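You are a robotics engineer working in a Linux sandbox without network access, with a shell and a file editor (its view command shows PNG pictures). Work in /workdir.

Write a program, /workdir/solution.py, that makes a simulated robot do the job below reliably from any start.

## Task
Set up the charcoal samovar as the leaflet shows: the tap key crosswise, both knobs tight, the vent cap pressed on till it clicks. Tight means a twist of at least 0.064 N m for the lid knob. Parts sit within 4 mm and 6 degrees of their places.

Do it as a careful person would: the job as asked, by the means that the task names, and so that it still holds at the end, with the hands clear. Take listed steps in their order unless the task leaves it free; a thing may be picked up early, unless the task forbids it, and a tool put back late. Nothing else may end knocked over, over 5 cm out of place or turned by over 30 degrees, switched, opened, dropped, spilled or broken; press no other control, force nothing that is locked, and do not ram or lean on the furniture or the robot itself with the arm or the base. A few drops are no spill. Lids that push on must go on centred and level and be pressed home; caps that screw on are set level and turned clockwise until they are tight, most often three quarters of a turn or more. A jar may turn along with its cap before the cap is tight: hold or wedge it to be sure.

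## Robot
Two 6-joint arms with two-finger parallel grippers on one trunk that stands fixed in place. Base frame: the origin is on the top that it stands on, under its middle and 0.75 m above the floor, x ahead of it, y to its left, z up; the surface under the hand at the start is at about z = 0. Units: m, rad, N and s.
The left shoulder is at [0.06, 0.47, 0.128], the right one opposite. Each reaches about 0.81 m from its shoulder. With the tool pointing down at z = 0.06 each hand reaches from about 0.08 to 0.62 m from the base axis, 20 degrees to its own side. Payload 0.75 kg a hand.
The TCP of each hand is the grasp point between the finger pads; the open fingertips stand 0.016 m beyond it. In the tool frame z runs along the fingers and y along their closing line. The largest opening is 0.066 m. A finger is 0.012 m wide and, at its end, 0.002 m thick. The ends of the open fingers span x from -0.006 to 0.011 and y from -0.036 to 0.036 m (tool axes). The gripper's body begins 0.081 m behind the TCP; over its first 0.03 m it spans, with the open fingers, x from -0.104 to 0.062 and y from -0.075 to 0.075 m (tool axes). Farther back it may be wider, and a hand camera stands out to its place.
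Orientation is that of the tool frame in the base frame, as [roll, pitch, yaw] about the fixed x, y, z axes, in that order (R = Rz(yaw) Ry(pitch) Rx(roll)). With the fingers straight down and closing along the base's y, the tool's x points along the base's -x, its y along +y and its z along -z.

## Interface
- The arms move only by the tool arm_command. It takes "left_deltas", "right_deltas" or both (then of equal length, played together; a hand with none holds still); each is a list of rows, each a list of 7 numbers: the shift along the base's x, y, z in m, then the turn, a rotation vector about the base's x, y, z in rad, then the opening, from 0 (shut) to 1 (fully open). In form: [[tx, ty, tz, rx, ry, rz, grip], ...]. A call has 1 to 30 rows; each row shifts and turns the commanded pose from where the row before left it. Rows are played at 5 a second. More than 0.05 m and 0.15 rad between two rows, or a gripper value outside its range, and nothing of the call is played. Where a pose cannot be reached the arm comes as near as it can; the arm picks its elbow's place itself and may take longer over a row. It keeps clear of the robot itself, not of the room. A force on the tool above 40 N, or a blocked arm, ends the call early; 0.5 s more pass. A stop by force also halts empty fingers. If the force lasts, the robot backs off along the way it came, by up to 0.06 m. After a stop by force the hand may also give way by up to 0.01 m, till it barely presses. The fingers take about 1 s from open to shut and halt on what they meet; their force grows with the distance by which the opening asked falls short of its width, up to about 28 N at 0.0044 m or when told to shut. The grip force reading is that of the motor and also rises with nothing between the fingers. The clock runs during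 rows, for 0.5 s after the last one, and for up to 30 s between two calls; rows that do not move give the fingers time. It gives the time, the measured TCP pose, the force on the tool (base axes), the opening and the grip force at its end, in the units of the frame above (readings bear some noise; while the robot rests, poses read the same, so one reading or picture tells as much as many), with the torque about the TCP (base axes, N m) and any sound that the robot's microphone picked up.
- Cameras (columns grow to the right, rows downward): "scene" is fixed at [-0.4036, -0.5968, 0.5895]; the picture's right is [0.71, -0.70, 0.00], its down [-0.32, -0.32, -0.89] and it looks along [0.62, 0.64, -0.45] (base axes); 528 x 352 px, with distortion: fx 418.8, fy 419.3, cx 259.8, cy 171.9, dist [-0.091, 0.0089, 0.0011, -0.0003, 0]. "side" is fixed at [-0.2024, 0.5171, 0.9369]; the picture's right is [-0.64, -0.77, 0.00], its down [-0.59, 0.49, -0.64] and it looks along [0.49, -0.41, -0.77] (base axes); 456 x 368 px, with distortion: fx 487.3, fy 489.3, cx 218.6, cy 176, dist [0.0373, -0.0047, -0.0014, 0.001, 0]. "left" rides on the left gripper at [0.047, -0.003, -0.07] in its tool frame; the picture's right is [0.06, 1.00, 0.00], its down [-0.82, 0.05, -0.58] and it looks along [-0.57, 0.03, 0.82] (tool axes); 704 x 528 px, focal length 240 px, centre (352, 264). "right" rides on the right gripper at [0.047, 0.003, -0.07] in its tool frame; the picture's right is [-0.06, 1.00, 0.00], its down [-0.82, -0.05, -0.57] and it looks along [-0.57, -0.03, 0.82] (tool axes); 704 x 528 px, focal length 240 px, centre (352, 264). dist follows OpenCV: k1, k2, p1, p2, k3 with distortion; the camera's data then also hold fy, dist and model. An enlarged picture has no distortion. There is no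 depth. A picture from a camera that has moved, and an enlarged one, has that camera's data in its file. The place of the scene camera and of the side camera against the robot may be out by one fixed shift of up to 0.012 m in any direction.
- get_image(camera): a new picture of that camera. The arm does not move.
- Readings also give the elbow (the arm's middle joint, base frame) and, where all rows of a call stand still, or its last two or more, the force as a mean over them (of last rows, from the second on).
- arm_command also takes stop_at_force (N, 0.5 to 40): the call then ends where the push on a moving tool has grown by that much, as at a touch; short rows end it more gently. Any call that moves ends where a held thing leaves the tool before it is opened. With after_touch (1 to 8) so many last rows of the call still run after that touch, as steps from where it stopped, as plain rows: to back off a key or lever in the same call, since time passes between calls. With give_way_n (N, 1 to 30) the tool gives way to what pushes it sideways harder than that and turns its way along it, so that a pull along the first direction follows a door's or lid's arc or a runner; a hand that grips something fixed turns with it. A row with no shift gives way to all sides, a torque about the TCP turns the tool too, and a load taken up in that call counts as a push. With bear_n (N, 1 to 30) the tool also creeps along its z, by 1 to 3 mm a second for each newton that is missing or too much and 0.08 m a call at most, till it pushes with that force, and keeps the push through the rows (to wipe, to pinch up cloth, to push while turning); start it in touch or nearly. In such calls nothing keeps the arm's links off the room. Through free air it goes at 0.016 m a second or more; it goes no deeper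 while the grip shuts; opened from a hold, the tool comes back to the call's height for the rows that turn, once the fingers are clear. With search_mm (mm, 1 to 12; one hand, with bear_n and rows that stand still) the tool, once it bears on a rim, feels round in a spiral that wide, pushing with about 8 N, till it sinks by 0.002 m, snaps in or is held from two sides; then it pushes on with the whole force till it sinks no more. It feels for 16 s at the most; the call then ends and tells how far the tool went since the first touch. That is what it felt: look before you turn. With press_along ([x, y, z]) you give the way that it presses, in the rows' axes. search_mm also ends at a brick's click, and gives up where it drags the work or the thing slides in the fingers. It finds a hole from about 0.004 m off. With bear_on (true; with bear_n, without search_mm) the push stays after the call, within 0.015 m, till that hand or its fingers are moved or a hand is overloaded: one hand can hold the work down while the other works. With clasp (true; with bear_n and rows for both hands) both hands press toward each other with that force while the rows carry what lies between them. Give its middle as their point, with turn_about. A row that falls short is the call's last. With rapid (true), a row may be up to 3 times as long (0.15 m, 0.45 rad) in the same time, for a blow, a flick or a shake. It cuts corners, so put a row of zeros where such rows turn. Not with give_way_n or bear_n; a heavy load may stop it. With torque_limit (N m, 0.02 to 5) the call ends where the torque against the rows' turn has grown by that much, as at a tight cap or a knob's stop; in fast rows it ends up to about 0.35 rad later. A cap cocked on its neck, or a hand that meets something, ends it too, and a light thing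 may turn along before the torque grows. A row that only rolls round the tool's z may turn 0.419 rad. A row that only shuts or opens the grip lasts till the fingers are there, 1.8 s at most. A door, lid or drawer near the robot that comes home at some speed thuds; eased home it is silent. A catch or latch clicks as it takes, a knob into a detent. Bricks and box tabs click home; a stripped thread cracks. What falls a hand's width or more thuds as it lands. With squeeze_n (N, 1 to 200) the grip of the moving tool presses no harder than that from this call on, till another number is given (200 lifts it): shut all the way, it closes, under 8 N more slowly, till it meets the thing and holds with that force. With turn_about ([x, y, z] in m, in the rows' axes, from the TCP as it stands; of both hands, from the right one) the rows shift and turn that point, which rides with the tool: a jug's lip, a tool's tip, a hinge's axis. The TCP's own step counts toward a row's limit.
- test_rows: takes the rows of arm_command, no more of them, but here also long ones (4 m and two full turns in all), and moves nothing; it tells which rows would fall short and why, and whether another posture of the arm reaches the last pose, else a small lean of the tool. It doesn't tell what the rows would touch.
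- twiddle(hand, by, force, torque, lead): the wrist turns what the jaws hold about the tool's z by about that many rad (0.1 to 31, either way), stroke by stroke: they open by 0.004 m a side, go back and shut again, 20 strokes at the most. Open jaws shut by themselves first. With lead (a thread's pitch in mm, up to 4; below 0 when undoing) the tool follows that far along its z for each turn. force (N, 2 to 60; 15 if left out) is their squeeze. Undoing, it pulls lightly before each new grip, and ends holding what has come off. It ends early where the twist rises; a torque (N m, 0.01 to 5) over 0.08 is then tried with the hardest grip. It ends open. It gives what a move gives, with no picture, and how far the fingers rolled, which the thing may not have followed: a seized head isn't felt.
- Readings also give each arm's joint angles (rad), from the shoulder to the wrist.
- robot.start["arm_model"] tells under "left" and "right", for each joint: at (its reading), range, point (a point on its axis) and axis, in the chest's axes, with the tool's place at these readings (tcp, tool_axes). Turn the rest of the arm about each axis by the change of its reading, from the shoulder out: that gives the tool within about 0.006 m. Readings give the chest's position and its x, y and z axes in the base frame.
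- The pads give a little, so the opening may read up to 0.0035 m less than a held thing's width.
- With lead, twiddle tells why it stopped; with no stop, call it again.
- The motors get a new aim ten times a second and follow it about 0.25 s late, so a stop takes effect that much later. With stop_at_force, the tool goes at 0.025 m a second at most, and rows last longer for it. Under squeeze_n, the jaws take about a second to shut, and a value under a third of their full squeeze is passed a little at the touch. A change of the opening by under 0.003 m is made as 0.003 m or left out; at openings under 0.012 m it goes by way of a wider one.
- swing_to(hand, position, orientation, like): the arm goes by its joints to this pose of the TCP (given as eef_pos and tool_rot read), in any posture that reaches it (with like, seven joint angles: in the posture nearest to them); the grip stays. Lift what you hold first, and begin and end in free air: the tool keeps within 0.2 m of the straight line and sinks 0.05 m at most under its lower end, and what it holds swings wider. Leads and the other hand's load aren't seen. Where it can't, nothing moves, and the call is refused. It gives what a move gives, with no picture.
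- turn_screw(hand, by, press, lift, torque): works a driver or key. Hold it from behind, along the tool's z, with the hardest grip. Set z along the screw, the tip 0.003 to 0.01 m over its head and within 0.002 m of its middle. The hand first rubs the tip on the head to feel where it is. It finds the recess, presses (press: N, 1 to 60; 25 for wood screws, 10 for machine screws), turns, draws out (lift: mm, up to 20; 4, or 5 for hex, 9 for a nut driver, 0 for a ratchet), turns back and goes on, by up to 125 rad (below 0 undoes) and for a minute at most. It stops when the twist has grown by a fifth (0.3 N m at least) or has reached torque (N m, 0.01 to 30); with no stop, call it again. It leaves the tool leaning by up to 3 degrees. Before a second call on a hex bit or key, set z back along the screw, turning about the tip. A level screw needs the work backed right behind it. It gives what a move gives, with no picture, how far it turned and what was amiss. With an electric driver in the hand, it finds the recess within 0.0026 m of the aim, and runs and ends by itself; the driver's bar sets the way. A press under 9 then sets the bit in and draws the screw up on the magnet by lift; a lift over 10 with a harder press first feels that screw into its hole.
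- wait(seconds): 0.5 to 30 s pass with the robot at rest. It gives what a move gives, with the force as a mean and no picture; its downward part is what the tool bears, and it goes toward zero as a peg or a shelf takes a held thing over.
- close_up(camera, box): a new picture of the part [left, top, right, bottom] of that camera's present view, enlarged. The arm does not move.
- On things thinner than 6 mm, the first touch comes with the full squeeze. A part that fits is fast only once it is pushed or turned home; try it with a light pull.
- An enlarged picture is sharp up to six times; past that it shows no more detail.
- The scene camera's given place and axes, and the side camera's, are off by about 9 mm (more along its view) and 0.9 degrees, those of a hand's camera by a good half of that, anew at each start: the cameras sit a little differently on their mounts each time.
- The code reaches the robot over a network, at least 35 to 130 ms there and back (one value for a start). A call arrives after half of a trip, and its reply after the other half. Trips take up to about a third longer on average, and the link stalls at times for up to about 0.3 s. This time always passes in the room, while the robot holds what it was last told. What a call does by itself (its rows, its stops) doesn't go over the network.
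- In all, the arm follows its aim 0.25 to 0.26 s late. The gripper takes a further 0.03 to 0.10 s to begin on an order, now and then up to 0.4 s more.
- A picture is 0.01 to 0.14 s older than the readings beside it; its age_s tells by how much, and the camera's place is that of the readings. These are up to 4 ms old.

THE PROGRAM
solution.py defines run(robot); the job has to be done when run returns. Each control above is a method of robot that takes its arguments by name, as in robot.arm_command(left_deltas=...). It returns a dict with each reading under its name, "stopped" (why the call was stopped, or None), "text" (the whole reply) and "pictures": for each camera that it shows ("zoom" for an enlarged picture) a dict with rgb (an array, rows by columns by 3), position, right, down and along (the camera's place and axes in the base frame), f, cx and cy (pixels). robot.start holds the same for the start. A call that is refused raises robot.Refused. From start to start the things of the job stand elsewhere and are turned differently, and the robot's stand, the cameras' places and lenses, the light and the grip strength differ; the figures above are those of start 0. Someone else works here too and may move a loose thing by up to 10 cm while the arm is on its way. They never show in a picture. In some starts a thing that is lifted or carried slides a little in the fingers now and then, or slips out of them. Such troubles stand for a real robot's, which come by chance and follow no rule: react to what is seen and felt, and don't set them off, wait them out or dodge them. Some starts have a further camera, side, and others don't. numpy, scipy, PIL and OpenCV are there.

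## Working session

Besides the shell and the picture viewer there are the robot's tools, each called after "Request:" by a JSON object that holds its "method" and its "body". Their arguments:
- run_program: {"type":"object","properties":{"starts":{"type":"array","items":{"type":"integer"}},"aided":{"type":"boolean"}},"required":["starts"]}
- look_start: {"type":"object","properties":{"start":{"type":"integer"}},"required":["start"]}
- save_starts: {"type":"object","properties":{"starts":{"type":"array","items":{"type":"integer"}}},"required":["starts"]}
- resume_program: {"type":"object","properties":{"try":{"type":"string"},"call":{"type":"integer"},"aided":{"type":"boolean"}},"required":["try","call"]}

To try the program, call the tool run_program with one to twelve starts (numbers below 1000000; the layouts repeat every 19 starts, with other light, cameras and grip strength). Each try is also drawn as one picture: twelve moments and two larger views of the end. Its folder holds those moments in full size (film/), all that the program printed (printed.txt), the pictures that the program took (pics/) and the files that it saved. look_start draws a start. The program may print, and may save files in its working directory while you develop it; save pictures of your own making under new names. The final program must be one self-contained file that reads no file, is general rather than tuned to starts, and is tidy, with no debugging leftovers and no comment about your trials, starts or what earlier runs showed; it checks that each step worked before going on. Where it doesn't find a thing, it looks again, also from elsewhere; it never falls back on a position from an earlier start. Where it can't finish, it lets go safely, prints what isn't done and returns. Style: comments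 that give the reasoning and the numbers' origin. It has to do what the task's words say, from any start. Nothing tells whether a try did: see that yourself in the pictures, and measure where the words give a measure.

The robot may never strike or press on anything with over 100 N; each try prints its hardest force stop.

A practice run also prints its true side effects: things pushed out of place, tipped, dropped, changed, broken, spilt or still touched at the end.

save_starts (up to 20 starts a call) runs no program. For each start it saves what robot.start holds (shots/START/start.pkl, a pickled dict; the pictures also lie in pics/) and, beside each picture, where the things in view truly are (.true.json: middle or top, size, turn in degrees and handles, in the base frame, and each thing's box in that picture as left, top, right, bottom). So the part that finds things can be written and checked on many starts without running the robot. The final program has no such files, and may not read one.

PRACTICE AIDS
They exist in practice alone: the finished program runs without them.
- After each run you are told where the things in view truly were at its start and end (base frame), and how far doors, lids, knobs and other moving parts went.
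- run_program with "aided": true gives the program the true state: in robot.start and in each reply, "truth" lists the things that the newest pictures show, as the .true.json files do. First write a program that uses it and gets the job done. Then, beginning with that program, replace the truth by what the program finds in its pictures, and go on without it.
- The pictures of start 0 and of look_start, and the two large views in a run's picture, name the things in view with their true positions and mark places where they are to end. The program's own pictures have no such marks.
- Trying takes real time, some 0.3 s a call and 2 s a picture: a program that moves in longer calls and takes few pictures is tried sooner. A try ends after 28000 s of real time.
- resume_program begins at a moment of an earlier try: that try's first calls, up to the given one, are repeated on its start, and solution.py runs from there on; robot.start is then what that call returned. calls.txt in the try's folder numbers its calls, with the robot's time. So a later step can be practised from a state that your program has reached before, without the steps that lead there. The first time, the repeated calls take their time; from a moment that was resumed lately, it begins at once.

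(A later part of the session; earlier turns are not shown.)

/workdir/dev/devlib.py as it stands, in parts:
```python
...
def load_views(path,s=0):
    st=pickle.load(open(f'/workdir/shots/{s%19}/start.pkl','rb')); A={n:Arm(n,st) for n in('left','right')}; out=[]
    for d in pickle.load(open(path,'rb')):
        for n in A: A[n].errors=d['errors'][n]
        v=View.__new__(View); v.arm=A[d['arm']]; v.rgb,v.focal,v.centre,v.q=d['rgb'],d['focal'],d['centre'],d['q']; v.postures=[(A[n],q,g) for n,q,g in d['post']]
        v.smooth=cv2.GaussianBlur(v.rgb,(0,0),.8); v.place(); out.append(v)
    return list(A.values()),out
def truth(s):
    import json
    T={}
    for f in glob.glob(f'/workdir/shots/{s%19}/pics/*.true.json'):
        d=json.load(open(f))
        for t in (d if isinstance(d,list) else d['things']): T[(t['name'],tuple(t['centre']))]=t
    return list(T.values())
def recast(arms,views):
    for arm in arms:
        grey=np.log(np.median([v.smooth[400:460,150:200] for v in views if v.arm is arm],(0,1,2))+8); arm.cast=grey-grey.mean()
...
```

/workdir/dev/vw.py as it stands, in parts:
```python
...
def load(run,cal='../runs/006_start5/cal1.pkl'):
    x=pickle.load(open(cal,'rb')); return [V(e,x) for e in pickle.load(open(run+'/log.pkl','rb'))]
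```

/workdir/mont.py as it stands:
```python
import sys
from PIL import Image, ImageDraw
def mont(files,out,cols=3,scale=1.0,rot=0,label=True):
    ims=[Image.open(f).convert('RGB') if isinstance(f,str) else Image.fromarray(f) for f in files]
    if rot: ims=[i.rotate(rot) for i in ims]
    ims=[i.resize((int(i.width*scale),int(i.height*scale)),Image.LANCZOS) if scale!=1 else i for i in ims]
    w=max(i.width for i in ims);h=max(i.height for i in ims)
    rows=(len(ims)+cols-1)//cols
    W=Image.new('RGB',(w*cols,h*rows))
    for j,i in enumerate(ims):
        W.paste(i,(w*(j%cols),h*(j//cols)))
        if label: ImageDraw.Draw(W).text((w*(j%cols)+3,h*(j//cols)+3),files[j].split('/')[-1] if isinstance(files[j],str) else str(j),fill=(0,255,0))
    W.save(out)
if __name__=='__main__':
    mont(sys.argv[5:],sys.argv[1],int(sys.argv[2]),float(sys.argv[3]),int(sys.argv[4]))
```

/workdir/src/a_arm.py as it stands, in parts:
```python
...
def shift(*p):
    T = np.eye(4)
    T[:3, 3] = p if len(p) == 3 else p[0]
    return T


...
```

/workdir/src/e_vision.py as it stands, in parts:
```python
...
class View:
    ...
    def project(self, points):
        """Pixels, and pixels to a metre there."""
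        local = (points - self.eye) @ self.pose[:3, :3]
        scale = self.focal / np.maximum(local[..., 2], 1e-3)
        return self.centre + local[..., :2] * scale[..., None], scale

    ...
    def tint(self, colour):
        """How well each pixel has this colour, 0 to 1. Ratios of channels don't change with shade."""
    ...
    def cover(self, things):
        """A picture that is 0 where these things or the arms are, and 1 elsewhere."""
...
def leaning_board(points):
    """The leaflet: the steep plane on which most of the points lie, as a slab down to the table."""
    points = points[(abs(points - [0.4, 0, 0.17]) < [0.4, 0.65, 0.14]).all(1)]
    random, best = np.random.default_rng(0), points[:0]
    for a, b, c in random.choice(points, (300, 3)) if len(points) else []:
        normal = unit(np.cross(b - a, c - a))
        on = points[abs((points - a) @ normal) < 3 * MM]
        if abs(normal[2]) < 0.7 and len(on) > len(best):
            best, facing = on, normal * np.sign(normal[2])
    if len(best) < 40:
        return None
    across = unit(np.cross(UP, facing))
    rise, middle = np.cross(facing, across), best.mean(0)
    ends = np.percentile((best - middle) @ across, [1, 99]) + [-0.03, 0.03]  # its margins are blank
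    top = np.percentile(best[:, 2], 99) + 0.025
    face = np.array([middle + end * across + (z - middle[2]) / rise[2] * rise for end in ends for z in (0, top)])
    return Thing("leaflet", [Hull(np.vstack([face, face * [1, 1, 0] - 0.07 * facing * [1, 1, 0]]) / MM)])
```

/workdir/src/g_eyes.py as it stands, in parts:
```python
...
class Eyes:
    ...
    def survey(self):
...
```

```bash
cd /workdir; sed -i 's/if abs(normal\[2\]) < 0.7 and/if 0.01 < abs(normal[2]) < 0.7 and/' src/e_vision.py; (OMP_NUM_THREADS=1 python3 /tmp/a.py 0 3 8 > /tmp/o1 2>&1 &  OMP_NUM_THREADS=1 python3 /tmp/a.py 12 1 7 > /tmp/o2 2>&1; wait); cat /tmp/o1 /tmp/o2
```

```text
0 cast [-3.8  0.   3.8] [ 3.4 -0.6 -2.7] leaflet [435.6  48.6   0. ] [662.8 501.9 274.3] [0.539, 0.28, 0.133]
  samovar    [9.2 1.7 0.5] [ 57.1 144.6 -11.5] 0 0 -160  fit [ 63.7 154.2 -15.8] 3 0 -156 0.19 2
  ring lid   [34.6 19.3 13.4] [ -58.5 -157.3   12.1] 0 0 60  fit [ -64.  -154.9   16.1] 1 0 82 0.56 3
  crown      [38.2 31.3 24.3] [ -63.5 -155.2   16.1] 0 0 -73  fit [ -63.9 -154.4   14.9] 1 0 -73 0.69 6
  teapot     [26.3  6.4  0. ] [ -67.9 -159.3   16.3] 0 0 -1  fit [ -67.5 -156.3   16.1] 1 0 0 0.58 7
  teapot lid [26.4  0.7  0.5] [ -74.3 -156.1    9.2] 132 0 146  fit [ -71.8 -154.    -3. ] 151 0 122 0.3 10
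  tap key    [42.5 35.  30.6] [  -1.4 -340.1   -4.5] 103 0 47  fit [  -3.  -341.5   -3.9] 103 0 27 0.31 12
  knob       [42.3 36.3 34.2] [-264.7  478.8   15.6] 88 93 -180  fit [-267.7  480.6    8.2] 84 93 179 0.24 15
  knob       [36.3 34.2 25.7] [-264.7 -366.2    7.6] 88 93 140  fit [-262.4 -365.2    3.6] 81 93 153 0.27 17
  vent cap   [35.9 19.5  9.1] [  41.3 -139.2   25.8] 0 81 44  fit [  43.8 -137.5   27. ] 9 81 44 0.45 19
3 cast [-3.6 -1.4  5.1] [-1.4 -1.4  2.8] leaflet [435.6  51.1   0. ] [654.  500.5 266.1] [0.54, 0.275, 0.133]
  samovar    [20.   8.9  4.9] [ 54.1 -41.1  -3.5] 0 0 100  fit [ 52.9 -36.9   4.4] 0 0 108 0.46 1
  ring lid   [44.7  8.9  4.8] [-54.   40.6  -8.1] 0 0 140  fit [-55.3  39.2  -3.3] 1 0 157 0.5 3
  crown      [29.6  8.1  6.5] [-54.3  34.7  -2.1] 180 15 79  fit [-58.5  37.4  -3.1] 175 15 143 0.41 6
  teapot     [23.1  6.   0. ] [-52.5  37.3  -3.9] 0 0 -13  fit [-50.4  38.4  -5.1] 1 0 0 0.59 7
  teapot lid [21.6  0.5  0.2] [-60.1  39.2 -11. ] 132 0 -115  fit [-53.4  40.  -19.6] 139 0 -123 0.26 10
  tap key    [23.9 21.7  1.4] [-57.7  46.1  -3.7] 103 103 50  fit [-56.3  47.   -4.1] 68 103 38 0.32 12
  knob       [41.8 39.9 28.6] [-310.9  647.9   -4.6] 88 93 137  fit [-313.7  649.3  -13.4] 76 93 121 0.3 15
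  knob       [39.9 38.4 28.6] [-52.9  32.9  -7.6] 88 93 10  fit [-52.   37.3  -4.1] 89 93 -15 0.62 18
  vent cap   [40.5 40.3 33.2] [-53.9  39.9  -7.4] 0 0 0  fit [-52.3  38.5  -4. ] 4 0 0 0.65 20
8 cast [-2.9  1.   1.9] [-5.1  0.1  5. ] leaflet [455.3  -1.4   0. ] [675.4 443.6 250.9] [0.547, 0.228, 0.133]
  samovar    [16.7  7.5  2.9] [ 64.1 -51.1  -3.5] 0 0 100  fit [ 62.4 -47.3   0.2] 1 0 107 0.42 2
  ring lid   [37.1  7.2  5.8] [-48.1  44.9  -7.9] 0 0 -45  fit [-51.3  43.1  -5.8] 3 0 -30 0.49 3
  crown      [26.7  6.1  5.7] [-57.5  38.8   2.6] 85 0 34  fit [-57.3  39.5  -0.9] 84 0 35 0.36 6
  teapot     [25.2  7.   0. ] [-54.1  33.8  -7.7] 0 0 -19  fit [-57.4  37.   -4.7] 1 0 0 0.64 7
  teapot lid [25.7  0.7  0.7] [-66.   45.6  -6.8] 132 0 173  fit [-63.5  43.6 -13.6] 130 0 163 0.24 10
  tap key    [14.  12.   1.6] [144.2 269.8   0.5] 103 103 -65  fit [140.4 266.3   2.7] 92 103 -66 0.34 13
  knob       [40.4 34.8 30.8] [-246.4 -212.7   -3.4] 88 93 -102  fit [-243.6 -213.2   -3.8] 109 93 -84 0.18 15
  knob       [40.  31.6 30.8] [-270.4 -210.7    0.6] 88 93 -102  fit [-266.9 -211.6   -1.8] 109 93 -81 0.21 18
  vent cap   [36.3 23.1 22.2] [ 82.6 112.3  -7. ] 90 88 -130  fit [ 82.3 109.1  -3.3] 109 88 -134 0.52 21
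12 cast [-2.8  0.6  2.2] [-1.6  0.8  0.8] leaflet [492.1  97.    0. ] [697.9 548.6 249.7] [0.59, 0.325, 0.133]
  samovar    [19.5  8.5  1.4] [ 67.4 -30.2  -3.5] 0 0 120  fit [ 60.9 -35.6   5. ] 1 0 116 0.43 2
  ring lid   [34.8  8.1  5.5] [-59.7  33.6  -4.7] 0 0 140  fit [-58.1  36.   -3.9] 2 0 126 0.54 3
  crown      [21.1 16.5 10.8] [-61.   34.1   0.8] 85 13 176  fit [-58.6  37.1  -6.1] 80 13 176 0.37 6
  teapot     [23.1  5.4  0. ] [-60.7  30.5  -8.5] 0 12 100  fit [-59.8  34.4  -5. ] 12 12 105 0.43 7
  teapot lid [21.3  4.   1.3] [-62.9  32.1 -11.6] 132 0 36  fit [-59.   38.4 -12.8] 139 0 36 0.26 10
  tap key    [31.6 26.2  0.8] [-50.4  36.5  -8.3] 103 103 -145  fit [-53.4  35.4  -7. ] 119 103 -159 0.39 12
  knob       [44.5 41.6 41.5] [-218.9  409.6    2.8] 88 93 131  fit [-223.5  411.9   -2.3] 86 93 123 0.21 15
  knob       [41.6 41.5 26.8] [-401.9 -206.4   -8.2] 88 93 131  fit [-405.8 -205.6  -13.1] 75 93 140 0.22 18
  vent cap   [41.2 40.5 38.3] [ 65.1 -66.4  -7.8] 90 88 67  fit [ 65.3 -65.8  -4.3] 89 88 47 0.45 20
1 cast [-0.6  1.1 -0.6] [ 0.9  0.9 -1.8] leaflet [382.8  89.5   0. ] [609.2 538.2 282.8] [0.489, 0.311, 0.133]
  samovar    [17.3  7.1  5.9] [ 54.1 -35.   -3.5] 0 0 100  fit [ 49.9 -36.    4.2] 0 0 106 0.53 2
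  ring lid   [41.   6.5  3.7] [-51.7  35.7  -7.9] 0 0 140  fit [-55.3  38.6  -2.4] 0 0 139 0.57 3
  crown      [21.9  9.1  5.8] [-53.9  35.8  -0.9] 0 13 -137  fit [-55.   36.7  -2.3] 13 13 -137 0.65 6
  teapot     [29.6  6.4  0. ] [-50.4  39.8  -3.7] 0 0 -86  fit [-47.9  40.3  -3.6] 1 0 -76 0.58 7
  teapot lid [27.   7.8  6.3] [-41.5  31.  -10.7] 132 0 -147  fit [-43.2  34.1 -19.2] 129 0 -136 0.26 10
  tap key    [32.3  0.5  0.3] [-52.3  36.6  -5.7] 0 0 -180  fit [-53.1  37.9  -3.7] 3 0 -180 0.59 12
  knob       [44.3 38.8 24.4] [-302.9  286.    -4.3] 88 93 -69  fit [-294.5  282.6    0.2] 78 93 -82 0.21 15
  knob       [38.8 24.4 11.6] [-215.9 -258.    -7.3] 88 0 60  fit [-216.6 -259.8  -10.8] 112 0 74 0.24 18
  vent cap   [41.5 22.9 19.8] [-46.9  37.   -3.9] 90 90 -140  fit [-45.8  32.1   0. ] 88 90 -154 0.43 20
7 cast [-3.2 -0.7  3.9] [-0.6 -0.6  1.1] leaflet [433.6  68.1   0. ] [658.9 521.  274.1] [0.539, 0.295, 0.133]
  samovar    [18.4  8.7  3.6] [ 54.1 -35.   -3.5] 0 0 100  fit [ 52.4 -38.7   5.1] 0 0 108 0.47 2
  ring lid   [42.4  9.6  5.5] [-55.2  37.7  -8.8] 0 0 -143  fit [-54.9  38.5  -4.1] 1 0 -171 0.51 3
  crown      [37.6  8.   7.7] [-55.9  33.8  -4.8] 0 0 63  fit [-55.6  37.7  -6. ] 0 0 63 0.65 6
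  teapot     [29.4  5.5  0. ] [-52.6  40.1  -4.6] 0 0 -136  fit [-50.9  37.6  -3.8] 1 0 -141 0.54 7
  teapot lid [21.3  8.5  5.1] [-50.8  30.6 -11.7] 132 0 -178  fit [-50.7  37.3 -16.2] 140 0 -148 0.25 10
  tap key    [42.5 23.1  1.2] [-56.   38.5  -4.6] 0 0 164  fit [-54.4  37.8  -5.1] 2 0 179 0.65 13
  knob       [44.8 43.9 42.7] [-50.4  37.7  -5.2] 88 93 -15  fit [-51.7  37.1  -5. ] 94 93 -2 0.61 16
  knob       [43.9 42.7 20.9] [-273.4  530.7  -12.2] 88 0 20  fit [-275.3  529.3  -15.4] 83 0 10 0.22 19
  vent cap   [41.7 39.  32.2] [-11.4 205.7 -10.8] 90 0 160  fit [ -9.5 207.1  -7.4] 105 0 150 0.44 21
```

```bash
cd /workdir; cat > /tmp/b.py <<'E'
import sys; sys.path.insert(0,'/workdir/dev')
from draw import *
ims=[]
for s in (0,8,12):
    arms,V=load_views(f'runs/012_start{s}/survey.pkl',s); recast(arms,V); T=truth(s)
    L=leaning_board(np.load(f'runs/012_start{s}/P.npy')); known=[TRUNK,L]+[ARM_FOOT.at(shift(a.shoulder)) for a in arms]
    c=[t for t in T if t['name']=='charcoal samovar'][0]['centre']; S=SAMOVAR.at(shift(c[0]+.041,c[1],.008))
    g=np.stack(np.meshgrid(np.arange(.65,-.1,-.002),np.arange(.5,-.5,-.002),[0.],indexing='ij'),-1)[:,:,0]
    for z,kn in((.15,known),(.018,known+[S])):
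        tot=0;n=0
        for v in V:
            f=v.cover(kn); p,sc=v.project(g+[0,0,z]); r=cv2.remap(np.dstack([v.tint(RED)*f,v.tint(BRASS)*f,v.tint(BLACK)*f,f]),p.astype(np.float32),None,1)*(sc<v.focal/.02)[...,None]; tot=tot+r
        ims.append((tot[...,:3]/(tot[...,3:]+.3)*255).astype(np.uint8))
    ims.append(np.dstack([np.clip(tot[...,3]*25,0,255).astype(np.uint8)]*3))
mont(ims,'v/a.png',3,1.1)
E
python3 /tmp/b.py
```

```text
(no output)
```

View /workdir/v/a.png

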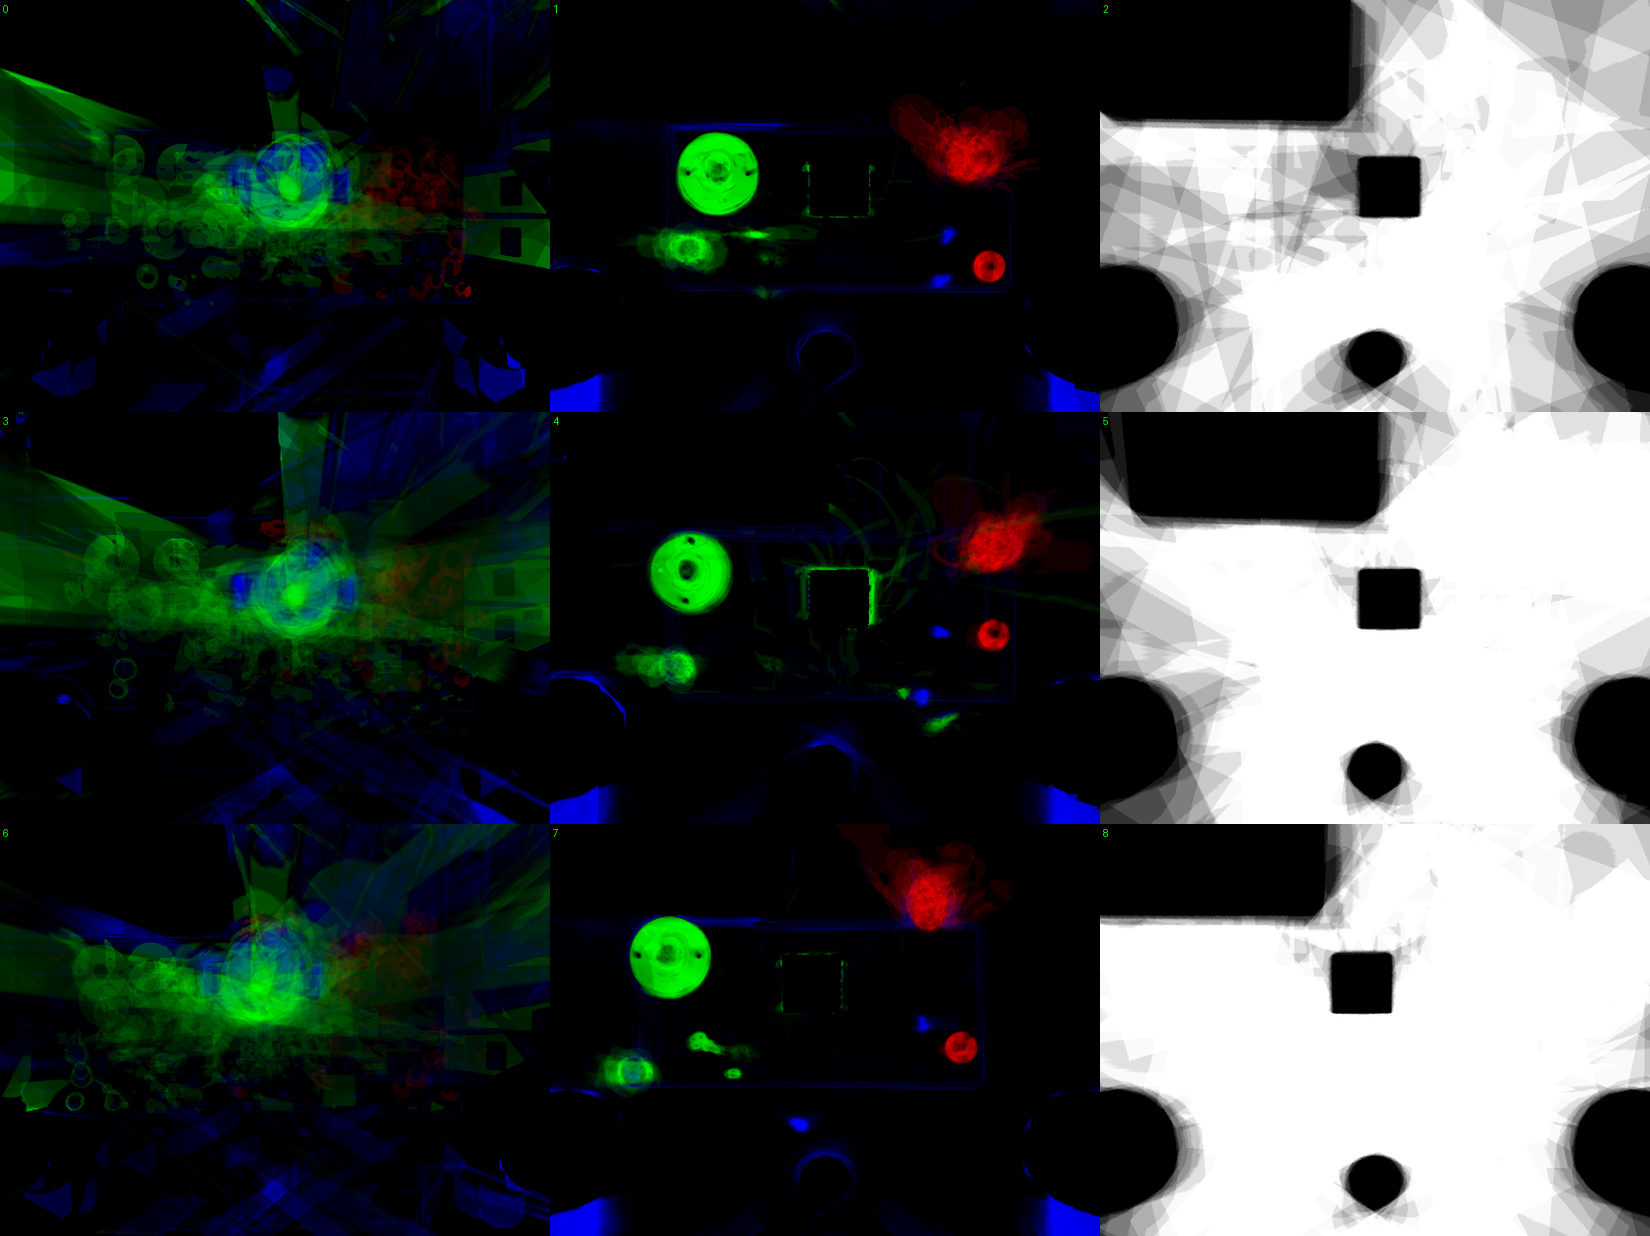

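```bash
cd /workdir && wc -l src/*.py dev/*.py && cat src/a_arm.py src/b_motion.py
```

```text
  181 src/a_arm.py
   70 src/b_motion.py
  172 src/c_shapes.py
   66 src/d_parts.py
  283 src/e_vision.py
   99 src/f_world.py
   55 src/g_eyes.py
   40 dev/cal1.py
   30 dev/cal2.py
   31 dev/coll.py
   35 dev/design.py
   27 dev/devlib.py
   26 dev/draw.py
   35 dev/errfit.py
   31 dev/errfit2.py
   30 dev/kin.py
   30 dev/look.py
   10 dev/old.py
   40 dev/refine.py
   61 dev/sfm.py
   20 dev/shp.py
   32 dev/vw.py
   40 dev/x0.py
 1444 total
import copy
import itertools

import cv2
import numpy as np
from scipy.optimize import least_squares
from scipy.spatial import ConvexHull
from scipy.spatial.transform import Rotation

MM = 1e-3
DEG = np.pi / 180
UP = np.array([0.0, 0.0, 1.0])
DOWN = np.diag([-1.0, 1.0, -1.0, 1.0])  # fingers straight down, closing along y
FULL_GAP = 0.066


class Trouble(Exception):
    """A step went wrong in a way that a fresh look and another try may mend."""


# ---------------------------------------------------------------- poses (4 x 4 matrices)

def shift(*p):
    T = np.eye(4)
    T[:3, 3] = p if len(p) == 3 else p[0]
    return T


def turn(vector):
    T = np.eye(4)
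    T[:3, :3] = Rotation.from_rotvec(vector).as_matrix()
    return T


def about(axis, angle):
    """The turn about the x, y or z axis (0, 1, 2); many angles give many poses."""
    angle = np.asarray(angle, float)
    T = np.zeros(angle.shape + (4, 4))
    i, j = (axis + 1) % 3, (axis + 2) % 3
    T[..., axis, axis] = T[..., 3, 3] = 1
    T[..., i, i] = T[..., j, j] = np.cos(angle)
    T[..., j, i], T[..., i, j] = np.sin(angle), -np.sin(angle)
    return T


def inv(T):
    return np.linalg.inv(T)


def apply(T, points):
    return np.asarray(points, float) @ T[:3, :3].T + T[:3, 3]


def unit(v):
    return v / np.maximum(np.linalg.norm(v, axis=-1, keepdims=True), 1e-12)


def wrap(angle):
    return (angle + np.pi) % (2 * np.pi) - np.pi


def between(A, B):
    """The shift and the rotation vector that take pose A to pose B, in base axes."""
    rotation = Rotation.from_matrix(B[..., :3, :3] @ np.swapaxes(A[..., :3, :3], -1, -2))
    return np.concatenate([B[..., :3, 3] - A[..., :3, 3], rotation.as_rotvec()], -1)


def moved(T, step):
    """The converse of between."""
    return shift(T[:3, 3] + step[:3]) @ turn(step[3:]) @ shift(-T[:3, 3]) @ T


def aligning(a, b):
    """The shortest turn that takes direction a to direction b."""
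    axis = np.cross(a, b)
    if np.linalg.norm(axis) < 1e-9:
        axis = np.cross(a, [0.6, 0.8, 0.01])
    return turn(unit(axis) * np.arccos(np.clip(unit(a) @ unit(b), -1, 1)))


def tilt_of(T):
    return np.arccos(np.clip(T[2, 2], -1, 1))


def yaw_of(T):
    return np.arctan2(T[1, 0] - T[0, 1], T[0, 0] + T[1, 1])


# ---------------------------------------------------------------- one arm

class Arm:
    """Kinematics of one arm, as its motors read (nominal) and as it truly stands (tool)."""

    # Half the width of the band in which a joint's friction holds it against its motor (rad),
    # measured by stepping each joint's aim to and fro.
    STICTION = np.array([2.5, 16, 7, 4.5, 5.5, 4.5]) * 1e-3
    # The hand cameras' stated places in the tool frame, with more digits than the data sheet's.
    CAMERA = {"left": shift(0.0473, -0.0028, -0.0700) @ turn([-0.4908, -0.4618, 1.4599]),
              "right": shift(0.0473, 0.0030, -0.0704) @ turn([-0.4695, -0.4983, 1.5747])}

    def __init__(self, name, start):
        self.name = name
        model = start["arm_model"][name]
        joints = [0, 1, 3, 4, 5, 6]  # the third of the seven listed joints is rigid
        point, at = np.array(model["point"]), np.array(model["at"])
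        # One arm is the other's mirror image: its waist and both rolls count the other way.
        mirror = np.sign(model["axis"][0][2])
        self.signs = np.array([mirror, 1, 1, mirror, 1, mirror])
        self.mirror = np.where([1, 0, 0, 1, 0, 1], np.sign(point[1][1]), 1)
        self.shoulder = point[1] + start["chest position"]
        upper = point[3] - point[1]
        self.upper = np.linalg.norm(upper)
        self.crank = np.arccos(upper[2] / self.upper) - at[1]
        self.fore = np.linalg.norm(point[5] - point[3])
        self.hand = np.linalg.norm(model["tcp"] - point[5])
        # Stay off the stops, and off the straight elbow and wrist, where a pose no longer
        # tells the joints where to go.
        self.low, self.high = (np.array(model["range"])[joints] + [0.05, -0.05]).T
        self.low[2], self.low[4] = self.crank + 0.2, 0.2
        self.errors = np.zeros(17)
        self.cast = np.zeros(3)    # of its camera's colours
        self.read(start)
        self.aim = self.q.copy()   # the joint angles that the motors are told
        self.slack = np.zeros(6)   # where each aim lies in its friction band, -1 to 1
        self.opening = 1.0
        self.held = None

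    def chain(self, q):
        """Frames of the elbow, the wrist and the tool for one or many sets of joint angles."""
        q = np.moveaxis(np.asarray(q), -1, 0)
        elbow = (shift(self.shoulder) @ about(2, q[0]) @ about(1, q[1] + self.crank)
                 @ shift(0, 0, self.upper))
        wrist = elbow @ about(1, q[2] - self.crank) @ shift(0, 0, self.fore) @ about(2, q[3])
        return elbow, wrist, wrist @ about(1, q[4]) @ about(2, q[5]) @ shift(0, 0, self.hand)

    def nominal(self, q):
        return self.chain(q)[2]

    def base(self, errors):
        return (shift(self.shoulder + errors[12:15]) @ turn([*errors[15:17], 0])
                @ shift(-self.shoulder))

    def tool(self, q=None, errors=None):
        """The true tool pose. errors: 6 joint zeros, 6 of the camera's mount, 5 of the base."""
        errors = self.errors if errors is None else errors
        return self.base(errors) @ self.nominal((self.q if q is None else q) + errors[:6])

    def mount(self, errors=None):
        errors = self.errors if errors is None else errors
        return moved(self.CAMERA[self.name], errors[6:12])

    def solve(self, T):
        """Joint angles for one or many true tool poses; NaN where out of reach."""
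        T = inv(self.base(self.errors)) @ T
        x, y, z = np.moveaxis(T[..., :3, 3] - self.hand * T[..., :3, 2] - self.shoulder, -1, 0)
        waist, out = np.arctan2(y, x), np.hypot(x, y)
        cosine = (out ** 2 + z ** 2 - self.upper ** 2 - self.fore ** 2) / (2 * self.upper * self.fore)
        bend = np.arccos(np.clip(cosine, -1, 1))
        lean = np.arctan2(out, z) - np.arctan2(self.fore * np.sin(bend),
                                               self.upper + self.fore * np.cos(bend))
        M = about(1, -lean - bend) @ about(2, -waist) @ T
        q = np.stack([waist, lean - self.crank, bend + self.crank,
                      np.arctan2(M[..., 1, 2], M[..., 0, 2]), np.arccos(np.clip(M[..., 2, 2], -1, 1)),
                      np.arctan2(M[..., 2, 1], -M[..., 2, 0])], -1) - self.errors[:6]
        return np.where(((q >= self.low) & (q <= self.high)).all(-1, keepdims=True), q, np.nan)

    def jacobian(self, q, tail=np.eye(4)):
        return between(self.nominal(q) @ tail, self.nominal(q + 1e-5 * np.eye(6)) @ tail).T / 1e-5

    def refined(self, q, pose, tail=np.eye(4)):
        """Joint readings come in steps of 1.5 mrad; a reported pose is finer and mends them."""
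        weight = np.array([1 / 0.15e-3] * 3 + [1 / 0.4e-3] * 3)
        J = self.jacobian(q, tail) * weight[:, None]
        miss = between(self.nominal(q) @ tail, pose) * weight
        return q + np.linalg.solve(J.T @ J + np.eye(6) / 1e-3 ** 2, J.T @ miss)

    def read(self, reply):
        pose = shift(reply[self.name + "_eef_pos"])
        pose[:3, :3] = Rotation.from_euler("xyz", reply[self.name + "_tool_rot"]).as_matrix()
        self.q = self.refined(np.delete(reply[self.name + "_joint angles"], 2) * self.signs, pose)
        self.gap = reply[self.name + "_finger_gap"]


# ---------------------------------------------------------------- moving the arms

class Body:
    """Sends motions to the robot and keeps track of what its motors were told."""

    def __init__(self, robot):
        self.robot = robot
        self.arms = [Arm(name, robot.start) for name in ("left", "right")]
        self.reply = robot.start

    def other(self, arm):
        return self.arms[arm is self.arms[0]]

    def call(self, control, **arguments):
        self.reply = getattr(self.robot, control)(**arguments)
        for arm in self.arms:
            arm.read(self.reply)
        return self.reply

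    def sync(self, arm):
        """Tell the arm the pose it stands in, so that its aim is known exactly (in free air)."""
        T = arm.nominal(arm.q)
        arm.aim, arm.slack = arm.q.copy(), np.zeros(6)
        self.call("swing_to", hand=arm.name, position=T[:3, 3].tolist(),
                  orientation=Rotation.from_matrix(T[:3, :3]).as_euler("xyz").tolist(),
                  like=np.insert(arm.q * arm.signs, 2, 0).tolist())

    def play(self, arm, aims, rest=0, **options):
        """Play one row for each set of joint aims, then rest for so many rows."""
        aims = np.vstack([arm.aim, *aims, *[aims[-1]] * rest])
        poses = arm.nominal(aims)
        rows = np.c_[between(poses[:-1], poses[1:]), np.full(len(aims) - 1, arm.opening)]
        before = arm.q
        for first in range(0, len(rows), 30):
            reply = self.call("arm_command", **{arm.name + "_deltas": rows[first:first + 30].tolist()},
                              **options)
            if reply["stopped"]:
                arm.aim, arm.slack = arm.q.copy(), np.zeros(6)
                return reply["stopped"]
        went = arm.q - before
        arm.slack = np.clip(arm.slack + (aims[-1] - arm.aim - went) / arm.STICTION, -1, 1)
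        if len(aims) > 2 + rest:
            last = aims[-1] - aims[max(0, len(aims) - rest - 5)]
            arm.slack = np.where(abs(last) > 2 * arm.STICTION, np.sign(last), arm.slack)
        else:
            arm.slack = np.where(abs(went) > 1.5e-3, np.sign(went), arm.slack)
        arm.aim = aims[-1]
        return None

    def follow(self, arm, path, speed=1.0, rest=0):
        """Go through the joint-space corners of path; speed 1 is 0.15 m/s or 0.65 rad/s."""
        corners = np.vstack([arm.aim, *path])
        dense = np.vstack([np.linspace(a, b, 30, endpoint=False)
                           for a, b in zip(corners, corners[1:])] + [corners[-1]])
        poses = arm.nominal(dense)
        steps = between(poses[:-1], poses[1:])
        cost = np.max([np.linalg.norm(steps[:, :3], axis=1) / 0.03,
                       np.linalg.norm(steps[:, 3:], axis=1) / 0.13,
                       abs(np.diff(dense, axis=0)).max(1) / 0.15], 0) / speed
        clock = np.r_[0, np.cumsum(cost + 1e-9)]
        ticks = np.linspace(0, clock[-1], int(np.ceil(clock[-1])) + 1)[1:]
        return self.play(arm, np.stack([np.interp(ticks, clock, j) for j in dense.T], 1), rest)

    def nudge(self, arm, step):
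        """A small joint step. A joint that turns back first has its friction band to cross."""
        step = np.where(abs(step) > 0.7e-3, step, 0)
        cross = np.where(step != 0, np.sign(step) - arm.slack, 0) * arm.STICTION
        return self.play(arm, [arm.aim + step + cross])
```

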